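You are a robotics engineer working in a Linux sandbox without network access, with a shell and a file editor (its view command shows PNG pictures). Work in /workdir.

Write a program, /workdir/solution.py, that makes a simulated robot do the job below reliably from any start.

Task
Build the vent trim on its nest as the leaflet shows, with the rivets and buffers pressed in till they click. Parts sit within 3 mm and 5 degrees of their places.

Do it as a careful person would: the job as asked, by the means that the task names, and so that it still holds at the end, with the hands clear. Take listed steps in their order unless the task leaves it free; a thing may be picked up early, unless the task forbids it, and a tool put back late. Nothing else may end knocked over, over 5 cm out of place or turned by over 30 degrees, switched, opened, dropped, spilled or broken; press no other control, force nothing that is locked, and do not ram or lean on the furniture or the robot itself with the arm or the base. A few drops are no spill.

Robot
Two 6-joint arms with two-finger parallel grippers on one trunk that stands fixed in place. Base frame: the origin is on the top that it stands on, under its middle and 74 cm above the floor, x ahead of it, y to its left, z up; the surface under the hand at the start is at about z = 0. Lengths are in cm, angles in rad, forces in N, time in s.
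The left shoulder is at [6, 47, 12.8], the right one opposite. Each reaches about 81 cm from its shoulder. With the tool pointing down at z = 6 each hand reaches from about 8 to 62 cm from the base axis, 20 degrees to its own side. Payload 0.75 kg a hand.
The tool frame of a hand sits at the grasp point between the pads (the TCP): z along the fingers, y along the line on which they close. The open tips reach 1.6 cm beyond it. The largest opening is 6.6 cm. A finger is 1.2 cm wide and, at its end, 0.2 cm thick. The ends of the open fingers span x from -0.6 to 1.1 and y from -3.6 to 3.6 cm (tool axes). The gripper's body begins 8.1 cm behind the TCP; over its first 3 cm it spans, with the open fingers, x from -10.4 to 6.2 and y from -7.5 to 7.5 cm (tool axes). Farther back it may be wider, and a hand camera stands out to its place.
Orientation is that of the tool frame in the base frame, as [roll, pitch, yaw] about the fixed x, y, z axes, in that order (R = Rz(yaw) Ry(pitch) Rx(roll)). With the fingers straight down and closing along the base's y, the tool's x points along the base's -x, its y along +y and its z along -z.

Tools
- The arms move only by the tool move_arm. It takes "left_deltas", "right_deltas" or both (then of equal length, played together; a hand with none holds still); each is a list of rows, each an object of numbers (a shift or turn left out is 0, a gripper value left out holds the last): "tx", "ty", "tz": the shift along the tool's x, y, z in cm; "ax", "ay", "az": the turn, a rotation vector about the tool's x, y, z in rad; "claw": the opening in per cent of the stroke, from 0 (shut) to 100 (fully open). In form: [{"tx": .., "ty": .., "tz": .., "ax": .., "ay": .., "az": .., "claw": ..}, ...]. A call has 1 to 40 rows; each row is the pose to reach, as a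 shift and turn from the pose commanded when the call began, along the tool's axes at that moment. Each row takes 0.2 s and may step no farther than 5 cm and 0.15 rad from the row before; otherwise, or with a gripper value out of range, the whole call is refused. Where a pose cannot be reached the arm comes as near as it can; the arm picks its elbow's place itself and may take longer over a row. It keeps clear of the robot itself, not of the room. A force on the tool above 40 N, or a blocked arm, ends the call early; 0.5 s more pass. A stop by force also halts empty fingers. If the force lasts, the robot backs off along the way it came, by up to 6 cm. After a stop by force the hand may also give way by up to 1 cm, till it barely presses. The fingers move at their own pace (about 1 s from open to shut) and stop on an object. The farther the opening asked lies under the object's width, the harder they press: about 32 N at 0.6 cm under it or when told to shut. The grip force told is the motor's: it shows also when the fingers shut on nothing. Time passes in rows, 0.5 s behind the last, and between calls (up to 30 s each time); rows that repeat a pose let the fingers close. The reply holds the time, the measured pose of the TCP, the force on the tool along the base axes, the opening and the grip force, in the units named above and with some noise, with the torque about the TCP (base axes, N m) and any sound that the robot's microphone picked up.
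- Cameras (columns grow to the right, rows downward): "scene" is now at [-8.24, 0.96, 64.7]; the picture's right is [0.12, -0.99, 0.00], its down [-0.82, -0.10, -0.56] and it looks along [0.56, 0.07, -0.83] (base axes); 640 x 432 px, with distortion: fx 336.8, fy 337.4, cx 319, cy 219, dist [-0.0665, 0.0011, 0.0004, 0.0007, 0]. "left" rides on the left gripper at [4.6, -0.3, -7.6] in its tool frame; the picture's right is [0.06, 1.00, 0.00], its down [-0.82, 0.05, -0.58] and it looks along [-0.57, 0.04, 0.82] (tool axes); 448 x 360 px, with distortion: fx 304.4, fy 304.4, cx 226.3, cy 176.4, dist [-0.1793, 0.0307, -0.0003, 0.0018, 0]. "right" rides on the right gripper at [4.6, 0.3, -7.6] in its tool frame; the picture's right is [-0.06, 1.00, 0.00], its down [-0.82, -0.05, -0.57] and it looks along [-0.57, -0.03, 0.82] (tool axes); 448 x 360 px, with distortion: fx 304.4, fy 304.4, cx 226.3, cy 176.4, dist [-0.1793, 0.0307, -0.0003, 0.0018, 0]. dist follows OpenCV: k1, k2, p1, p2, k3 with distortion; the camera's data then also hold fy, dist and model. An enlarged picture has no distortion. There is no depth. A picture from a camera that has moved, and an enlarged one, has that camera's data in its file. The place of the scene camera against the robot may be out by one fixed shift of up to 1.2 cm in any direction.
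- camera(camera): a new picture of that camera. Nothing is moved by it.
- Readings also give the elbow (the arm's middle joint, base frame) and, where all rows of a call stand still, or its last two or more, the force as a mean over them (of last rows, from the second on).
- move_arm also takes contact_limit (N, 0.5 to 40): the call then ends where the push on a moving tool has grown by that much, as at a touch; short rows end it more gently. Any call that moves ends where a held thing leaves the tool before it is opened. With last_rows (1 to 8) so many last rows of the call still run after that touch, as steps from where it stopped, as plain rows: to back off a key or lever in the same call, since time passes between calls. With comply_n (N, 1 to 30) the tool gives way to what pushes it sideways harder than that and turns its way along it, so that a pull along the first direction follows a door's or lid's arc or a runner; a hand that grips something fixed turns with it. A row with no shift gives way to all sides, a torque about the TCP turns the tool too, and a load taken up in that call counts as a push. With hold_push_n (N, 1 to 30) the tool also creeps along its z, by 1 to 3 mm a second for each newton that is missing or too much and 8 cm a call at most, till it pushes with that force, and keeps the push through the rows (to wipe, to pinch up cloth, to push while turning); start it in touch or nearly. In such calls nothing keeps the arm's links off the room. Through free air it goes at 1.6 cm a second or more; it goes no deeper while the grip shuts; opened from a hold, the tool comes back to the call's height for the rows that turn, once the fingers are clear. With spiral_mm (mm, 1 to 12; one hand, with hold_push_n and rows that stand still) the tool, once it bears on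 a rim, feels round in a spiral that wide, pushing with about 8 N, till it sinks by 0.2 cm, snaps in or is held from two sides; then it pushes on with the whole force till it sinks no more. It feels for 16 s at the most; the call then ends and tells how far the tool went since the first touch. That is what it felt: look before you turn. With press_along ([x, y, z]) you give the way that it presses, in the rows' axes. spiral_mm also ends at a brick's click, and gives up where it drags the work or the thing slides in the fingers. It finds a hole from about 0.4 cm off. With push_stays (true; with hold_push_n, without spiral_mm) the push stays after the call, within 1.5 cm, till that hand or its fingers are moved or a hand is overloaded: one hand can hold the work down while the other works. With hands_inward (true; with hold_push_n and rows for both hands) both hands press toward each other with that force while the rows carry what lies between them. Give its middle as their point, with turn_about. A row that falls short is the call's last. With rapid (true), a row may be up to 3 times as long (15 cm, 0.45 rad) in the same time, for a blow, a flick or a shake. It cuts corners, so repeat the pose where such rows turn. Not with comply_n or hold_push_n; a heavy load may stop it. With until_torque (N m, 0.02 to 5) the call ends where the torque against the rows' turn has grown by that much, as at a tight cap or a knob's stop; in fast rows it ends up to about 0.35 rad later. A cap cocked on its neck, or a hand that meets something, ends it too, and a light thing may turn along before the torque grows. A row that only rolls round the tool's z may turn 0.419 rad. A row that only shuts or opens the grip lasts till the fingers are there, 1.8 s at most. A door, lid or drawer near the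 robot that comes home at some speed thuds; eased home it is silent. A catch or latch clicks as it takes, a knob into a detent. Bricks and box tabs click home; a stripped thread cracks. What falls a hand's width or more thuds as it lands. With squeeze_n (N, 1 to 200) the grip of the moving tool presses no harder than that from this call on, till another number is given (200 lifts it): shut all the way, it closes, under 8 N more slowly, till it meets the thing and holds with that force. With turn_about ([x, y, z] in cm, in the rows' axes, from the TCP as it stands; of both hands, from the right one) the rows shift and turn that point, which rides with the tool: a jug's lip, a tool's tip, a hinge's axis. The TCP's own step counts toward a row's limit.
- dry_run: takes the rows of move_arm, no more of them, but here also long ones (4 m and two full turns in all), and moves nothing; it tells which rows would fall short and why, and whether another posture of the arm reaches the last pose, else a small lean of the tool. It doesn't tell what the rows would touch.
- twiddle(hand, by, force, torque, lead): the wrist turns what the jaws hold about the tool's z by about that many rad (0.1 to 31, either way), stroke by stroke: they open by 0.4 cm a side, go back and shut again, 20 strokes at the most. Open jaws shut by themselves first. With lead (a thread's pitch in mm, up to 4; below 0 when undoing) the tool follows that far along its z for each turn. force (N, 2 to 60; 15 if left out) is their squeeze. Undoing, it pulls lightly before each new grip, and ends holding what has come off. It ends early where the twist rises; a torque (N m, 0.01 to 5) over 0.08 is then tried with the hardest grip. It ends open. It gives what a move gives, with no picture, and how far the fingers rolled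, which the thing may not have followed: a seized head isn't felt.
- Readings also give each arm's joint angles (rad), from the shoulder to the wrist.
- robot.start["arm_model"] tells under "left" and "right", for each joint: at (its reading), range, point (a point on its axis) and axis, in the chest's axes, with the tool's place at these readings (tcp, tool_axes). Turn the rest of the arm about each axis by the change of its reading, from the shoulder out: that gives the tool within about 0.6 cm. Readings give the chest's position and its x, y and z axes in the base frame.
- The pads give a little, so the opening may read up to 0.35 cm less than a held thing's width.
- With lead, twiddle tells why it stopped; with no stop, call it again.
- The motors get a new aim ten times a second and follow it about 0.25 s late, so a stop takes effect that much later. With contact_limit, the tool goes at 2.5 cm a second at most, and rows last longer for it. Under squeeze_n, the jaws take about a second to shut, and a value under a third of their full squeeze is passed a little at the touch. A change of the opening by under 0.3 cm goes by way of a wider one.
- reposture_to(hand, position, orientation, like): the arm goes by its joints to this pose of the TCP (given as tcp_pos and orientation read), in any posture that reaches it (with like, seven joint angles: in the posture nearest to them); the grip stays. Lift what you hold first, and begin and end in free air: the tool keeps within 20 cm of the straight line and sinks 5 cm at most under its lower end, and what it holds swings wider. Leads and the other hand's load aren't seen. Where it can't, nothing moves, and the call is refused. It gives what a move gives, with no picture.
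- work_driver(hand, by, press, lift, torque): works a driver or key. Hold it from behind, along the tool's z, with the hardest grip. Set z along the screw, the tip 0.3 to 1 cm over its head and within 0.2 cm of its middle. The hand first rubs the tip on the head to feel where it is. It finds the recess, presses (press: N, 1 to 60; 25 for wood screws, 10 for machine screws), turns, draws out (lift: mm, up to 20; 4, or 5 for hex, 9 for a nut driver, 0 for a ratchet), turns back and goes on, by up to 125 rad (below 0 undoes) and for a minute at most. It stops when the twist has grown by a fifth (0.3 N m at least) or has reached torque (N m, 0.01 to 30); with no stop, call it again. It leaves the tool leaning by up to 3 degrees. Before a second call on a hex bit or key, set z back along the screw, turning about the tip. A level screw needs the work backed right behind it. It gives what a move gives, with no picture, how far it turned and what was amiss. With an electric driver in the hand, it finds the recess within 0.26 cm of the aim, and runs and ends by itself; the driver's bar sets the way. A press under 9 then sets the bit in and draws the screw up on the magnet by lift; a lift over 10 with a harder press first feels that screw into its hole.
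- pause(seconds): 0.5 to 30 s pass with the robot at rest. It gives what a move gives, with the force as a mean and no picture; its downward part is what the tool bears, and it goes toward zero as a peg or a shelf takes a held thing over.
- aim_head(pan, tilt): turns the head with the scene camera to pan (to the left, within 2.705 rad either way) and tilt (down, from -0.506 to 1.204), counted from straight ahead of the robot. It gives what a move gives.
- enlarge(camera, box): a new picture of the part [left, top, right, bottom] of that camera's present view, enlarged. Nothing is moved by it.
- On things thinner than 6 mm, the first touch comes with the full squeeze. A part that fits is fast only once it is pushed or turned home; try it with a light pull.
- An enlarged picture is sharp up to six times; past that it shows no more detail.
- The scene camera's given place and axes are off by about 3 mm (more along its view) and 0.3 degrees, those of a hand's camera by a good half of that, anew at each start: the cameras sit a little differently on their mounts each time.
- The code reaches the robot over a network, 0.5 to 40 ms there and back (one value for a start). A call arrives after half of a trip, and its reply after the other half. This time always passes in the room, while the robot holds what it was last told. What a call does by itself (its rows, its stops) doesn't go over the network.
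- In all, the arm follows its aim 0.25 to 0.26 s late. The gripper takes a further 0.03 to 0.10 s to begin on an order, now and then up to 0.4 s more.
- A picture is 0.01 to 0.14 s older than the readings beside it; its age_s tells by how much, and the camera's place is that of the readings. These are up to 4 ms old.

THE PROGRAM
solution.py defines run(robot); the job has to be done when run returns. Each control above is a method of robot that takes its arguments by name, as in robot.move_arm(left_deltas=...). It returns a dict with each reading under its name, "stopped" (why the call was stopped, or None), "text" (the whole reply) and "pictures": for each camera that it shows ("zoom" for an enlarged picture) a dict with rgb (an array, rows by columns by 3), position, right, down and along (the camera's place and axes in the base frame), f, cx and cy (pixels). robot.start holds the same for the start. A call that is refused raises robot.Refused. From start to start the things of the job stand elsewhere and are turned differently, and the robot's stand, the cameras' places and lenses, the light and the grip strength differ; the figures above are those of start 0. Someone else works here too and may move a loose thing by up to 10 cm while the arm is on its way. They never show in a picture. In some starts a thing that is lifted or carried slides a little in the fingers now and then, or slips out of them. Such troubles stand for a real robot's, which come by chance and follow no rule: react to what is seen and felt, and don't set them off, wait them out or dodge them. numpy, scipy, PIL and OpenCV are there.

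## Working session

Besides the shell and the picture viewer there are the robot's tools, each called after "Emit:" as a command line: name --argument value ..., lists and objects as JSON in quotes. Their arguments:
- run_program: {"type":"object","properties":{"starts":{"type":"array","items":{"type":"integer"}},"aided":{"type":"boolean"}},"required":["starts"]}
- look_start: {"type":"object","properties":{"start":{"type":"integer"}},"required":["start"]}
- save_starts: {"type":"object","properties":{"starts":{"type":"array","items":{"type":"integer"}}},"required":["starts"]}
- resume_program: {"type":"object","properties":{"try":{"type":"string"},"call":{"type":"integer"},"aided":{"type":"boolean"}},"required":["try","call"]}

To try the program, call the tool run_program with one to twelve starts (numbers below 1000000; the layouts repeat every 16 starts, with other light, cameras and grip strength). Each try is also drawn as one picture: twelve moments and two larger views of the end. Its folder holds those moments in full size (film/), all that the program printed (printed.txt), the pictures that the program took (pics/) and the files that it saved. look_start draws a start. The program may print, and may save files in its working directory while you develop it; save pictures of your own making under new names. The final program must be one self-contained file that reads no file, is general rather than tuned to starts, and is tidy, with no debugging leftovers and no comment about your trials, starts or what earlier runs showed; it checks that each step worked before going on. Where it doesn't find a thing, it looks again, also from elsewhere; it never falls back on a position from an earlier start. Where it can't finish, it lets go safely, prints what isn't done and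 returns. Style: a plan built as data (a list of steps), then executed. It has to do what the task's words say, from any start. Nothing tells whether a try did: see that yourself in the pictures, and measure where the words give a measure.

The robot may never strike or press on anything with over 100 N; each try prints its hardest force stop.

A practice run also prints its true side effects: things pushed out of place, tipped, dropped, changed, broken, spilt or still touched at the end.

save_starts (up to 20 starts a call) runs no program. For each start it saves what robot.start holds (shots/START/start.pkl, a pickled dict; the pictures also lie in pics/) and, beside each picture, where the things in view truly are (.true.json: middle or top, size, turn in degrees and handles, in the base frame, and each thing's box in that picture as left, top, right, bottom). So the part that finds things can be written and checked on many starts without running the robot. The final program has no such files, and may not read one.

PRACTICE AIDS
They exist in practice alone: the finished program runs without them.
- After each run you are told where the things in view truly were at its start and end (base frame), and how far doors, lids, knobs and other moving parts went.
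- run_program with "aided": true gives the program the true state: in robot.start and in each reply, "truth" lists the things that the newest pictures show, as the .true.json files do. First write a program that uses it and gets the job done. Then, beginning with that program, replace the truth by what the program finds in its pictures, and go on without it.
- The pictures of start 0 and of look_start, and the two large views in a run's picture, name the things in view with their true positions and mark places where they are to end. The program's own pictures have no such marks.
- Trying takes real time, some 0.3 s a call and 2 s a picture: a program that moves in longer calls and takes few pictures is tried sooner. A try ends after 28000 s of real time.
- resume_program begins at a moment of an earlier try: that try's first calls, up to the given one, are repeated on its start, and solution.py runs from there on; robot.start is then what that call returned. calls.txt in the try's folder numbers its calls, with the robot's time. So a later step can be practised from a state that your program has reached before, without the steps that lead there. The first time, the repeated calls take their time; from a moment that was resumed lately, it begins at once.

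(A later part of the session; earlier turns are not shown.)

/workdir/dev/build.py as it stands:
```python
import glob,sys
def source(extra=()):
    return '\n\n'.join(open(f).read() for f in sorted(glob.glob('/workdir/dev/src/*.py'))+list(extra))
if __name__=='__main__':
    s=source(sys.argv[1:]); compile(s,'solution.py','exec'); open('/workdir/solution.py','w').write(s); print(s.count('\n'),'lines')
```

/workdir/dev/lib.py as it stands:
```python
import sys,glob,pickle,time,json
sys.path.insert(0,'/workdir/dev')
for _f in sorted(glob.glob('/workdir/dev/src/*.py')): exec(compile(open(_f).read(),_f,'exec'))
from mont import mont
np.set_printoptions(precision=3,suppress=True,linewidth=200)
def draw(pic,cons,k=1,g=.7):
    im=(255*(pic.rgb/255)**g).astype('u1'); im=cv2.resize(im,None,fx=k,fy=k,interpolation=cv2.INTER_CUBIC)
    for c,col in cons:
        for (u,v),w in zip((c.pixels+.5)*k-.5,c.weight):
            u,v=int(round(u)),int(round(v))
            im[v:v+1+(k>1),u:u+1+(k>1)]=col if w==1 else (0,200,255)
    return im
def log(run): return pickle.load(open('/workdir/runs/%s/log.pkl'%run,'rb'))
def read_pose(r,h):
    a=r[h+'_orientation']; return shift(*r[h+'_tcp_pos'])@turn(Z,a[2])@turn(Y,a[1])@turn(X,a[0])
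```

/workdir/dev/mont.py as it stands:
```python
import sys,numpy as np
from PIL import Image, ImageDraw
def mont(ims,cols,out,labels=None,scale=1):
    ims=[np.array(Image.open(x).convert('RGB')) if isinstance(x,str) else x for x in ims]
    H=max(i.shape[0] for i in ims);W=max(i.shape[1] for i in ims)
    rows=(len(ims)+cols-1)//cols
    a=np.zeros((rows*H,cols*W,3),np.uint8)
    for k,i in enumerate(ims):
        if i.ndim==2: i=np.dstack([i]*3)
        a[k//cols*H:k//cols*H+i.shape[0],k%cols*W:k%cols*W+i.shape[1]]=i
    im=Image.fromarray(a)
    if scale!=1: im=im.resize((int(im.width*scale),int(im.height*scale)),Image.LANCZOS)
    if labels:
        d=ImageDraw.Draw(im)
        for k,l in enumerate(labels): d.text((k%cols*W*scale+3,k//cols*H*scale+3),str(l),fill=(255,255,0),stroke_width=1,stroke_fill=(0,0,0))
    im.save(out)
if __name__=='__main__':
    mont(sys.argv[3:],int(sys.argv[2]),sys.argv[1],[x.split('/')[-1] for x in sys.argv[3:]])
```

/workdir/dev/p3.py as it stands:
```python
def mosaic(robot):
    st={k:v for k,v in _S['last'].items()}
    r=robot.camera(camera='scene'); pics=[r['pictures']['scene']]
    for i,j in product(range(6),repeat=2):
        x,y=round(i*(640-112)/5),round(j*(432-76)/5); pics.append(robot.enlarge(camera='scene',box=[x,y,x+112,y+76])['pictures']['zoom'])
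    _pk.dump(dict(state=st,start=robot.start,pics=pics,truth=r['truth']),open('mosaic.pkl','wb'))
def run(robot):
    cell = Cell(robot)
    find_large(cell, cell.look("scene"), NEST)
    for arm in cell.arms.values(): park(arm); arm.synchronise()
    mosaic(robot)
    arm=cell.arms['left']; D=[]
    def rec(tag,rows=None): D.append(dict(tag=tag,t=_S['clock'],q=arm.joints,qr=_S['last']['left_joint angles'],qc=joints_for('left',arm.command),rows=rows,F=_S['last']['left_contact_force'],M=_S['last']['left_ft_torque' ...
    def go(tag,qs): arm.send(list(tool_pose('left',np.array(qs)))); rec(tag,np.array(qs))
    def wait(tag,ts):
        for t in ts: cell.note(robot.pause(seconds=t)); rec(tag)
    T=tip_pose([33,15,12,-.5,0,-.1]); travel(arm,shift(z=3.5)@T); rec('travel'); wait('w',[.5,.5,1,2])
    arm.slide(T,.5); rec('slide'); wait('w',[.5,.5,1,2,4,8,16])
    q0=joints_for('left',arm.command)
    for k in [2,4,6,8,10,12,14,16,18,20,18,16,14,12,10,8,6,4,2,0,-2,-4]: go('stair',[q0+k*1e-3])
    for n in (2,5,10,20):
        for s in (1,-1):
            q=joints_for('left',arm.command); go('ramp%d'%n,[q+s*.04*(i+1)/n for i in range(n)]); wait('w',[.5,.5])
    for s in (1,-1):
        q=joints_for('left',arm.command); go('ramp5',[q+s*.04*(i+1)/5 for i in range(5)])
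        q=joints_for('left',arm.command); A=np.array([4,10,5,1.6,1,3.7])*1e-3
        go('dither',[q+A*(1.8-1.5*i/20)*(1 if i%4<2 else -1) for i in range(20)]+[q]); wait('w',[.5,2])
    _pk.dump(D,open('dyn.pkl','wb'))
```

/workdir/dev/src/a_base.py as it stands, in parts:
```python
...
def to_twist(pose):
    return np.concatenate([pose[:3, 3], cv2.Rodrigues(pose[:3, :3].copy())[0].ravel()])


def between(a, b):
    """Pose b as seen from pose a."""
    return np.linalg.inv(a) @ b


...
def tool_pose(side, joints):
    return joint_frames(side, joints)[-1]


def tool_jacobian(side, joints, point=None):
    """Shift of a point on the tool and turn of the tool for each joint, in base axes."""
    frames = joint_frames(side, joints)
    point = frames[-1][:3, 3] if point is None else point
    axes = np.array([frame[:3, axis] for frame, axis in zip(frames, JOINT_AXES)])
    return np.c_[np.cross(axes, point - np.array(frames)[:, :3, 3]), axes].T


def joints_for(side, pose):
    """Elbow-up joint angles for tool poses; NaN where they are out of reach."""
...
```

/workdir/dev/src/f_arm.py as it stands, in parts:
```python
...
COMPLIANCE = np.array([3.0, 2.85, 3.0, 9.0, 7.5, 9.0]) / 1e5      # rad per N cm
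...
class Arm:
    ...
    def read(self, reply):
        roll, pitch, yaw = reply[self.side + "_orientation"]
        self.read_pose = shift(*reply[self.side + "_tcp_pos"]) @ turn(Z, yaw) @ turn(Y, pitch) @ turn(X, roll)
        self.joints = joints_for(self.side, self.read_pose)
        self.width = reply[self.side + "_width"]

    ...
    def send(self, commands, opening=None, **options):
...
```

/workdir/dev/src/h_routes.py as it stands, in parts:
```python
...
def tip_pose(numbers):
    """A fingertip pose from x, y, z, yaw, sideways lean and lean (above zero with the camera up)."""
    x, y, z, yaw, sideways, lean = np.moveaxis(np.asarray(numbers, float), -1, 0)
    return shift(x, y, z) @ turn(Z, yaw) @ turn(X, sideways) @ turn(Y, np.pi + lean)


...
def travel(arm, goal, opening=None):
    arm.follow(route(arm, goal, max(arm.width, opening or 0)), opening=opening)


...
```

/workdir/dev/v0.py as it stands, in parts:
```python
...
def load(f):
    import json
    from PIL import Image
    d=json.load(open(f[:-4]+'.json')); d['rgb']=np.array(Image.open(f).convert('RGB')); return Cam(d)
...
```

```bash
cd /workdir; export OMP_NUM_THREADS=1 OPENBLAS_NUM_THREADS=1; cat > /tmp/a.py <<'E'
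import sys; sys.path.insert(0,'/workdir/dev')
from lib import *
f=lambda v:' '.join('%5.1f'%x for x in v)
D=pickle.load(open('/workdir/runs/012_start34/dyn.pkl','rb')); q0=D[11]['q']; qc0=D[11]['qc']; T0=tool_pose('left',q0); C0=tool_pose('left',qc0)
print(D[11]['qr'],q0, T0[:3,3])
for i,m in enumerate(D[:36]):
    T=tool_pose('left',m['q']); C=tool_pose('left',m['qc']); J=tool_jacobian('left',m['q'])
    tau=J.T@np.r_[m['F'],100*np.array(m['M'])]
    print('%-6s %5.1f'%(m['tag'],m['t']),'T',f((T-T0)[:3,3]*10),f(T0[:3,:3]@to_twist(between(T0,T))[3:]*1e3),'| C',f((C-C0)[:3,3]*10),f(C0[:3,:3]@to_twist(between(C0,C))[3:]*1e3),'| q',f((m['q']-q0)*1e3),'| tau',f(tau*COMPLIANCE*1e3))
M=pickle.load(open('/workdir/runs/012_start34/mosaic.pkl','rb')); print(M['state']['text']); print(M['state'].keys()); print(M['state']['left_tcp_pos'],M['state']['left_orientation'])
E
python3 /tmp/a.py
```

```text
[0.887, 0.185, 0.0, 1.653, -0.042, 1.218, 0.403] [-0.886  0.185  1.652  0.042  1.218 -0.404] [33.2  14.92 13.43]
travel  20.4 T  -1.6   0.5  36.4  -2.7  -0.8  -2.2 | C  -1.5  -3.5  38.2  -6.3  -5.2  -7.7 | q  -1.7 -31.3 -81.0  -2.6 109.6   5.5 | tau   0.1   0.7   4.3   0.1   6.9   0.4
w       21.4 T  -1.5   0.3  36.5  -4.6   0.2  -2.4 | C  -1.5  -3.5  38.2  -6.3  -5.2  -7.7 | q  -0.8 -31.2 -81.5  -4.7 109.1   6.9 | tau   0.3   1.0   4.7   0.3   7.4   0.4
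w       22.4 T  -1.4   0.1  36.6  -4.6   0.2  -2.4 | C  -1.5  -3.5  38.2  -6.3  -5.2  -7.7 | q  -0.9 -30.5 -82.8  -4.7 109.7   6.8 | tau   0.8   1.1   4.2   0.8   6.1   0.4
w       23.9 T  -1.4  -0.1  36.6  -4.6   0.2  -2.4 | C  -1.5  -3.5  38.2  -6.3  -5.2  -7.7 | q  -1.2 -30.0 -83.5  -4.7 109.9   6.5 | tau   1.2   0.7   3.4   1.3   5.6   0.3
w       26.4 T  -1.3  -0.4  36.8  -5.1  -0.7  -2.4 | C  -1.5  -3.5  38.2  -6.3  -5.2  -7.7 | q  -1.7 -29.7 -84.5  -4.3 109.7   6.0 | tau   0.2   0.7   3.6   0.3   5.7   0.5
slide   28.9 T  -0.5  -1.3   3.2  -6.1  -4.6  -2.3 | C   0.0   0.0   0.0   0.0   0.0   0.0 | q  -2.8  -5.3  -3.2  -0.2   0.8  -0.4 | tau  -1.1  -2.1  -2.5  -1.5  -1.5   0.2
w       30.0 T  -0.3  -0.9   2.1  -4.1  -3.4  -2.2 | C   0.0   0.0   0.0   0.0   0.0   0.0 | q  -1.9  -3.6  -2.0   0.0   0.1   0.3 | tau   0.5  -1.5  -0.7   0.8   1.0   0.4
w       31.0 T  -0.3  -0.8   1.9  -4.1  -3.4  -2.2 | C   0.0   0.0   0.0   0.0   0.0   0.0 | q  -1.8  -3.6  -1.2   0.0  -0.6   0.4 | tau   0.5  -1.2  -0.5   0.4   1.0   0.3
w       32.5 T  -0.3  -0.6   1.7  -3.7  -2.6  -2.2 | C   0.0   0.0   0.0   0.0   0.0   0.0 | q  -1.3  -3.4  -0.9  -0.4  -0.2   1.0 | tau  -0.3  -0.7  -0.8  -0.7  -0.3   0.3
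w       35.0 T  -0.3  -0.6   1.5  -3.7  -2.6  -2.2 | C   0.0   0.0   0.0   0.0   0.0   0.0 | q  -1.3  -3.2  -0.4  -0.4  -0.8   1.0 | tau   0.1  -1.1  -0.0   0.1   1.8   0.1
w       39.5 T  -0.2  -0.3   0.6  -2.2   0.1  -0.2 | C   0.0   0.0   0.0   0.0   0.0   0.0 | q  -0.1  -1.2  -0.3  -1.6  -0.2   0.5 | tau  -0.3  -0.6   0.4  -0.4   1.8   0.2
w       48.0 T   0.0   0.0   0.0   0.0   0.0   0.0 | C   0.0   0.0   0.0   0.0   0.0   0.0 | q   0.0   0.0   0.0   0.0   0.0   0.0 | tau  -0.9  -0.2   0.0  -1.2   0.6   0.4
w       64.5 T  -0.1   0.6  -1.6   0.5   0.9   1.0 | C   0.0   0.0   0.0   0.0   0.0   0.0 | q   0.9   0.3   5.0  -0.3  -4.4  -0.2 | tau   0.0   0.4  -0.5   0.2  -1.0  -0.1
stair   65.3 T  -0.5   1.1  -1.7   1.9   3.5  -0.0 | C   0.3   1.5  -1.5   6.1   2.2  -0.4 | q   1.5   0.0   5.6  -1.7  -2.0   1.9 | tau   0.2  -1.3   0.2  -0.4   1.6  -0.2
stair   66.0 T  -0.2   1.2  -1.8   4.1   3.5   0.2 | C   0.7   3.0  -3.0  12.1   4.4  -0.8 | q   1.5   1.5   3.8  -0.2   0.0   1.4 | tau  -0.2  -1.3  -2.1  -0.7  -2.2  -0.4
stair   66.7 T   0.6   2.7  -2.9   9.5   2.8  -1.4 | C   1.0   4.5  -4.4  18.2   6.7  -1.2 | q   3.6   2.7   5.8   3.6   0.4   4.0 | tau  -0.7  -1.1  -0.4  -1.8   0.5  -0.8
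stair   67.4 T   0.6   4.6  -4.7  12.6   4.5  -1.2 | C   1.4   6.0  -5.9  24.2   8.9  -1.7 | q   6.2   1.9  13.0   4.2  -2.6   6.2 | tau  -0.6  -1.0  -1.1  -1.5  -0.5  -0.4
stair   68.1 T   0.8   6.0  -5.6  21.6   6.5  -2.6 | C   1.7   7.5  -7.4  30.2  11.2  -2.1 | q   6.8   4.7  11.9   8.5   3.8   7.3 | tau  -1.1  -1.6  -1.1  -2.0  -0.0  -0.5
stair   68.9 T   1.0   9.7  -7.9  34.5  15.4  -3.1 | C   2.0   9.1  -8.8  36.3  13.5  -2.5 | q  12.4   7.9  14.9   9.3  13.0  13.6 | tau   0.1  -0.8   1.5  -0.3   3.5  -0.5
stair   69.6 T   1.1   9.8  -8.0  35.8  15.8  -3.1 | C   2.3  10.6 -10.3  42.3  15.9  -2.9 | q  12.4   8.8  14.0   9.9  14.3  13.5 | tau  -0.3  -2.1  -2.3  -0.8  -1.4  -0.1
stair   70.3 T   2.0  12.5  -9.8  43.9  15.9  -4.6 | C   2.6  12.1 -11.7  48.3  18.2  -3.4 | q  16.0   9.7  19.0  15.0  14.5  17.1 | tau  -0.5  -1.4   0.4  -1.3   2.2  -0.1
stair   71.0 T   2.2  13.4 -11.0  44.8  17.7  -4.6 | C   2.9  13.6 -13.1  54.3  20.6  -3.8 | q  18.1  10.2  22.3  14.2  12.4  19.4 | tau   0.4  -1.6  -1.1   0.2   0.5  -0.3
stair   71.8 T   2.6  14.4 -11.4  51.9  16.1  -6.1 | C   3.1  15.2 -14.5  60.2  23.0  -4.3 | q  17.7  11.7  21.7  20.2  15.9  19.0 | tau  -0.3  -2.2  -2.3  -0.6  -1.5  -0.6
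stair   72.5 T   2.5  14.7 -11.6  52.4  16.9  -6.1 | C   2.9  13.6 -13.1  54.3  20.6  -3.8 | q  18.1  11.6  22.6  19.8  16.1  19.6 | tau  -0.3  -1.2  -0.5  -1.1   0.4  -0.5
stair   73.2 T   2.7  14.3 -12.5  51.9  16.1  -6.1 | C   2.6  12.1 -11.7  48.3  18.2  -3.4 | q  17.7  13.2  23.4  20.3  12.7  18.8 | tau  -1.6  -1.4   0.7  -2.2   2.7  -0.3
stair   73.9 T   2.2  13.3 -12.3  46.6  16.8  -2.4 | C   2.3  10.6 -10.3  42.3  15.9  -2.9 | q  17.0  12.2  24.0  16.4   9.6  15.4 | tau   0.1   0.3  -1.1   1.0  -2.0   0.8
stair   74.6 T   1.6  12.7 -12.3  42.6  20.1   0.2 | C   2.0   9.1  -8.8  36.3  13.5  -2.5 | q  17.4  12.0  24.3  11.2   8.8  14.5 | tau  -0.4   1.5   1.4  -0.5   0.4  -0.3
stair   75.3 T   2.1  12.2 -11.3  40.4  20.2   2.0 | C   1.7   7.5  -7.4  30.2  11.2  -2.1 | q  18.2  12.2  20.4   9.6  10.7  14.0 | tau   1.2   1.1   4.3   1.5   5.9   0.6
stair   76.1 T   2.6  11.1 -11.3  34.0  16.8   1.8 | C   1.4   6.0  -5.9  24.2   8.9  -1.7 | q  18.1  11.5  21.6   8.1   3.2  14.3 | tau   0.5   1.1   1.4   1.5   1.3   0.6
stair   76.8 T   2.0  10.1 -11.0  33.6  18.2   3.7 | C   1.0   4.5  -4.4  18.2   6.7  -1.2 | q  16.0  12.8  18.7   6.9   5.6  10.7 | tau   0.8   2.3   2.8   1.4   2.2   0.3
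stair   77.5 T   1.5   7.7  -9.3  27.3  14.8   3.4 | C   0.7   3.0  -3.0  12.1   4.4  -0.8 | q  12.0  11.6  14.7   5.6   3.9   7.2 | tau   0.3   1.8   1.9   0.9   0.9   0.3
stair   78.2 T   1.0   6.1  -8.4  23.2  13.6   5.2 | C   0.3   1.5  -1.5   6.1   2.2  -0.4 | q   9.3  11.2  12.2   4.1   3.1   3.1 | tau   0.8   1.2   3.3   1.3   4.6   0.6
stair   78.9 T   1.1   3.7  -7.8  13.4  14.4   7.4 | C   0.0   0.0   0.0   0.0   0.0   0.0 | q   8.9  12.3   8.7  -2.9  -1.6   2.2 | tau   0.5   2.3   2.8   1.5   2.3   0.5
stair   79.7 T   2.0   2.7  -6.0   9.2  10.9   7.3 | C  -0.4  -1.5   1.5  -6.1  -2.2   0.4 | q   9.0  11.6   3.7  -2.8  -1.3   2.5 | tau   1.8   1.8   2.9   3.1   2.4   0.7
stair   80.4 T   1.6   1.2  -4.3   5.7  10.6   7.0 | C  -0.7  -3.0   3.0 -12.2  -4.3   0.8 | q   6.9  11.0  -1.3  -4.9   1.3   1.3 | tau  -0.4   2.7   3.1   0.5   2.0   1.1
ramp2   81.3 T   4.4  25.4 -23.2  94.5  41.9  -3.5 | C   5.1  27.6 -25.6 107.7  43.2  -8.1 | q  34.6  31.9  34.2  28.5  31.4  31.5 | tau   0.0  -1.4  -0.6  -0.9   0.6  -0.6
clock: 15.3
left_tcp_pos: [27.04, 47.12, 25.36]
left_orientation: [3.121, 0.251, 1.695]
left_contact_force: [1.6, 1.0, 0.5]
left_ft_torque: [-0.04, 0.02, 0.01]
left_width: 6.59
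left_grip_force: 0.1
left_joint angles: [-0.244, -0.503, 0.0, 1.983, 0.253, 1.669, -1.665]
left_elbow: [-3.02, 44.8, 41.98]
right_tcp_pos: [27.08, -40.89, 25.43]
right_orientation: [-3.119, 0.253, -1.675]
right_contact_force: [1.5, 1.4, 1.5]
right_ft_torque: [-0.04, -0.04, -0.04]
right_width: 6.59
right_grip_force: 0.1
right_joint angles: [0.059, -0.518, 0.0, 1.99, 0.244, 1.604, -1.388]
right_elbow: [-3.68, -47.59, 41.82]
chest position: [0.0, 0.01, 12.81]
chest axes: [[1.0, 0.0, 0.0], [0.0, 1.0, 0.0], [0.0, 0.0, 1.0]]
head pan, tilt: [0.141, 1.018]
dict_keys(['stopped', 'text', 'clock', 'left_tcp_pos', 'left_orientation', 'left_contact_force', 'left_ft_torque', 'left_width', 'left_grip_force', 'left_joint angles', 'left_elbow', 'right_tcp_pos', 'right_orientation', 'right_contact_force', 'right_ft_torque', 'right_width', 'right_grip_force', 'right_joint angles', 'right_elbow', 'chest position', 'chest axes', 'head pan, tilt', 'truth', 'pictures'])
[27.04, 47.12, 25.36] [3.121, 0.251, 1.695]
```

```bash
cd /workdir/dev; python3 - <<'E'
s=open('p3.py').read()
mos=s[:s.index('def run')]
open('mosaic.py','w').write(mos)
s=s[s.index('def run'):s.index("    T=tip_pose")]
s+='''    T=tip_pose([33,15,12,-.5,0,-.1]); travel(arm,T); rec('travel')
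    q=joints_for('left',arm.command); A=np.array([4,10,5,1.6,1,3.7])*1e-3
    go('dither',[q+A*(1.8-1.5*i/20)*(1 if i%4<2 else -1) for i in range(20)]+[q]); wait('w',[2])
    for i in range(10): go('hold1',[q])
    for i in range(6): go('hold5',[q]*5)
    for i in range(10): go('back',[q-.03,q-.03,q-.02,q-.01,q-.004,q])
    for i in range(10): go('backh',[q-.03,q-.03,q-.02,q-.01,q-.004,q,q,q])
    for i in range(8): arm.send(list(tool_pose('left',np.array([q-.03,q-.03,q-.02,q-.01,q-.004,q]))),contact_limit=35); rec('limit')
    for i in range(8): arm.send(list(tool_pose('left',np.array([q-.03,q-.03,q-.02,q-.01,q-.004,q]))),comply_n=30); rec('comply')
    _pk.dump(D,open('dyn.pkl','wb'))
'''
open('p4.py','w').write(s)
E
python3 build.py mosaic.py p4.py debug.py
```

```text
1553 lines
```

Emit:
run_program --starts '[35]' --aided true

```text
start 35: the program ran to its end; ended at 124 s after 98 calls; force stops 0; side effects: none; picture: runs/013_start35/film.png
truly, at the start (base frame, cm): trim carrier middle [26.7, 42.3, 0.9], turned -75.0 degrees; red rim middle [52.5, 33.8, 0.6], turned -115.0 degrees; closing bar middle [21.1, 7.8, 0.6], turned -94.0 degrees; short vane middle [29.3, -23.8, 0.8], turned -156.0 degrees; long vane middle [27.8, -37.4, 0.8], turned 44.0 degrees; long vane middle [51.1, 1.5, 0.8], turned -12.0 degrees; short vane middle [39.1, -48.1, 0.8], turned -117.0 degrees; push rivet middle [9.7, -23.2, 0.5], turned 156.0 degrees; push rivet middle [56.9, -31.8, 0.5], turned -112.0 degrees; push rivet middle [27.2, -16.5, 0.5], turned -113.0 degrees; push rivet middle [9.9, -18.0, 0.5], turned 136.0 degrees; push rivet middle [38.1, -21.6, 0.5], turned -37.0 degrees; push rivet middle [20.3, -10.8, 0.5], turned 30.0 degrees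; rubber buffer middle [11.7, -11.9, 1.2], turned -167.0 degrees; rubber buffer middle [17.7, -17.5, 1.2], turned -158.0 degrees; rivet holder middle [41.7, -28.2, 0.8], turned -103.0 degrees
truly, at the end (base frame, cm): trim carrier middle [26.7, 42.3, 0.9], turned -75.0 degrees; red rim middle [52.5, 33.8, 0.6], turned -115.0 degrees; closing bar middle [21.1, 7.8, 0.6], turned -94.0 degrees; short vane middle [29.3, -23.8, 0.8], turned -156.0 degrees; long vane middle [27.8, -37.4, 0.8], turned 44.0 degrees; long vane middle [51.1, 1.5, 0.8], turned -12.0 degrees; short vane middle [39.1, -48.1, 0.8], turned -117.0 degrees; push rivet middle [9.7, -23.2, 0.5], turned 156.0 degrees; push rivet middle [56.9, -31.8, 0.5], turned -112.0 degrees; push rivet middle [27.2, -16.5, 0.5], turned -113.0 degrees; push rivet middle [9.9, -18.0, 0.5], turned 136.0 degrees; push rivet middle [38.1, -21.6, 0.5], turned -37.0 degrees; push rivet middle [20.3, -10.8, 0.5], turned 30.0 degrees; rubber buffer middle [11.7, -11.9, 1.2], turned -167.0 degrees; rubber buffer middle [17.7, -17.5, 1.2], turned -158.0 degrees; rivet holder middle [41.7, -28.2, 0.8], turned -103.0 degrees
```

```bash
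cd /workdir; export OMP_NUM_THREADS=1 OPENBLAS_NUM_THREADS=1; cat > /tmp/a.py <<'E'
import sys; sys.path.insert(0,'/workdir/dev')
from lib import *
f=lambda v:' '.join('%5.1f'%x for x in v)
D=pickle.load(open(sorted(glob.glob('/workdir/runs/*/dyn.pkl'))[-1],'rb')); q0=D[2]['q']; qc0=D[2]['qc']; T0=tool_pose('left',q0); C0=tool_pose('left',qc0)
for i,m in enumerate(D):
    T=tool_pose('left',m['q'])
    print('%-6s %5.1f'%(m['tag'],m['t']),f((T-T0)[:3,3]*10),'|',f(T0[:3,:3]@to_twist(between(T0,T))[3:]*1e3))
E
python3 /tmp/a.py; tail -3 runs/013_start35/out.txt | cut -c1-300
```

```text
travel  21.6   0.6   3.9   2.3 |  -3.0  -2.9  -9.1
dither  26.3  -0.1  -0.0  -0.1 |   0.0   0.0   0.0
w       28.8   0.0   0.0   0.0 |   0.0   0.0   0.0
hold1   29.5  -0.0   0.0   0.0 |  -2.9  -0.7  -0.2
hold1   30.2   0.0   0.0   0.1 |  -2.9  -0.7  -0.2
hold1   31.0   0.0   0.0   0.1 |  -2.9  -0.7  -0.2
hold1   31.7   0.0   0.0   0.1 |  -2.9  -0.7  -0.2
hold1   32.4   0.0   0.0   0.1 |  -2.9  -0.7  -0.2
hold1   33.1   0.0   0.0   0.1 |  -2.9  -0.7  -0.2
hold1   33.8   0.0  -0.0   0.2 |  -2.9  -0.7  -0.2
hold1   34.6   0.0  -0.0   0.2 |  -2.9  -0.7  -0.2
hold1   35.3   0.0  -0.0   0.2 |  -2.9  -0.7  -0.2
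hold1   36.0   0.1   0.0   0.2 |  -2.9  -0.7  -0.2
hold5   37.5   0.1  -0.0   0.3 |  -2.9  -0.7  -0.2
hold5   39.1   0.1  -0.0   0.3 |  -2.9  -0.7  -0.2
hold5   40.6   0.1  -0.0   0.3 |  -2.9  -0.7  -0.2
hold5   42.1   0.1  -0.0   0.4 |  -2.9  -0.7  -0.2
hold5   43.6   0.1  -0.0   0.4 |  -2.9  -0.7  -0.2
hold5   45.1   0.2  -0.0   0.4 |  -2.9  -0.7  -0.2
back    46.9   0.3  -2.9   6.2 | -14.7  -7.9  -3.9
back    48.6   0.1  -2.6   6.4 | -15.3 -11.1  -3.9
back    50.3   0.2  -1.9   5.5 | -13.0  -8.9  -3.7
back    52.0  -0.2  -2.5   5.0 | -11.2  -7.6  -9.6
back    53.8  -0.3  -2.2   5.5 | -11.1  -5.4  -4.7
back    55.5   0.2  -2.9   6.0 | -14.8 -10.2  -2.8
back    57.2   0.4  -2.7   6.2 | -14.8 -10.2  -2.8
back    59.0  -0.1  -2.2   4.7 |  -8.4  -4.6  -5.5
back    60.7  -0.3  -2.0   5.4 | -12.2 -11.6  -9.5
back    62.5  -0.6  -2.6   6.2 | -15.6  -7.5  -5.0
backh   64.6  -0.5  -3.1   6.3 | -15.3 -13.3  -1.8
backh   66.7   0.0  -1.7   5.8 |  -8.8  -5.5  -3.5
backh   68.8   0.0  -1.2   5.6 |  -9.3  -6.3  -3.5
backh   71.0   0.0  -2.1   6.3 | -13.0  -8.9  -7.7
backh   73.1   0.6  -1.2   4.7 |  -8.5  -9.0  -3.3
backh   75.2   0.5  -1.9   5.6 | -12.7 -12.5  -7.5
backh   77.3   0.5  -1.7   6.3 | -17.9 -11.9  -1.1
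backh   79.4   0.6  -2.1   6.0 | -15.7  -9.7  -5.0
backh   81.6   0.2  -1.7   6.0 | -13.8  -8.4  -5.8
backh   83.7   0.4  -2.7   5.9 | -15.7  -9.7  -3.0
limit   87.0   0.6  -2.7   6.2 | -16.5  -9.2  -3.1
limit   90.4   0.4  -3.3   6.9 | -14.4 -11.5  -1.7
limit   93.7  -0.1  -2.4   6.3 | -13.0  -8.9  -2.7
limit   97.1  -0.1  -1.9   5.9 | -16.5  -9.2  -4.1
limit  100.4  -0.1  -1.4   6.7 | -14.8 -10.2  -0.8
limit  103.8   0.2  -2.7   6.4 | -14.8 -10.2  -0.8
limit  107.2   0.2  -1.6   6.3 | -13.1 -13.4  -4.5
limit  110.5   0.2  -2.2   5.4 | -16.1 -10.6  -4.0
comply 112.2   0.3  -2.7   5.2 | -10.4 -10.3  -7.4
comply 113.9  -0.3  -2.6   5.7 | -13.0 -11.1  -4.6
comply 115.7   0.3  -2.3   5.5 | -14.8 -10.2  -4.8
comply 117.4  -0.4  -1.2   4.9 | -12.0  -7.1  -7.7
comply 119.1  -0.3  -1.4   5.5 | -12.2 -11.6  -6.5
comply 120.8   0.1  -2.8   5.6 | -13.9 -10.7  -0.7
comply 122.5   0.5  -1.7   5.8 | -13.5 -12.0  -5.6
comply 124.3  -0.3  -2.3   5.8 | -16.5  -9.3  -1.1
[5 17/16]   move r 14 to [ 27.   -46.08  24.  ] lean -14 miss [ 0.18  0.04 -0.17] 20.7 mrad F [0.4 1.5 0.3] w 6.59
[44 22/34]   move l 13 to [33. 15. 12.] lean -6 miss [-0.01  0.14  0.02] 4.6 mrad F [-2.2  3.6 -1.2] w 6.59
[98 124/81] END wait 72
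```

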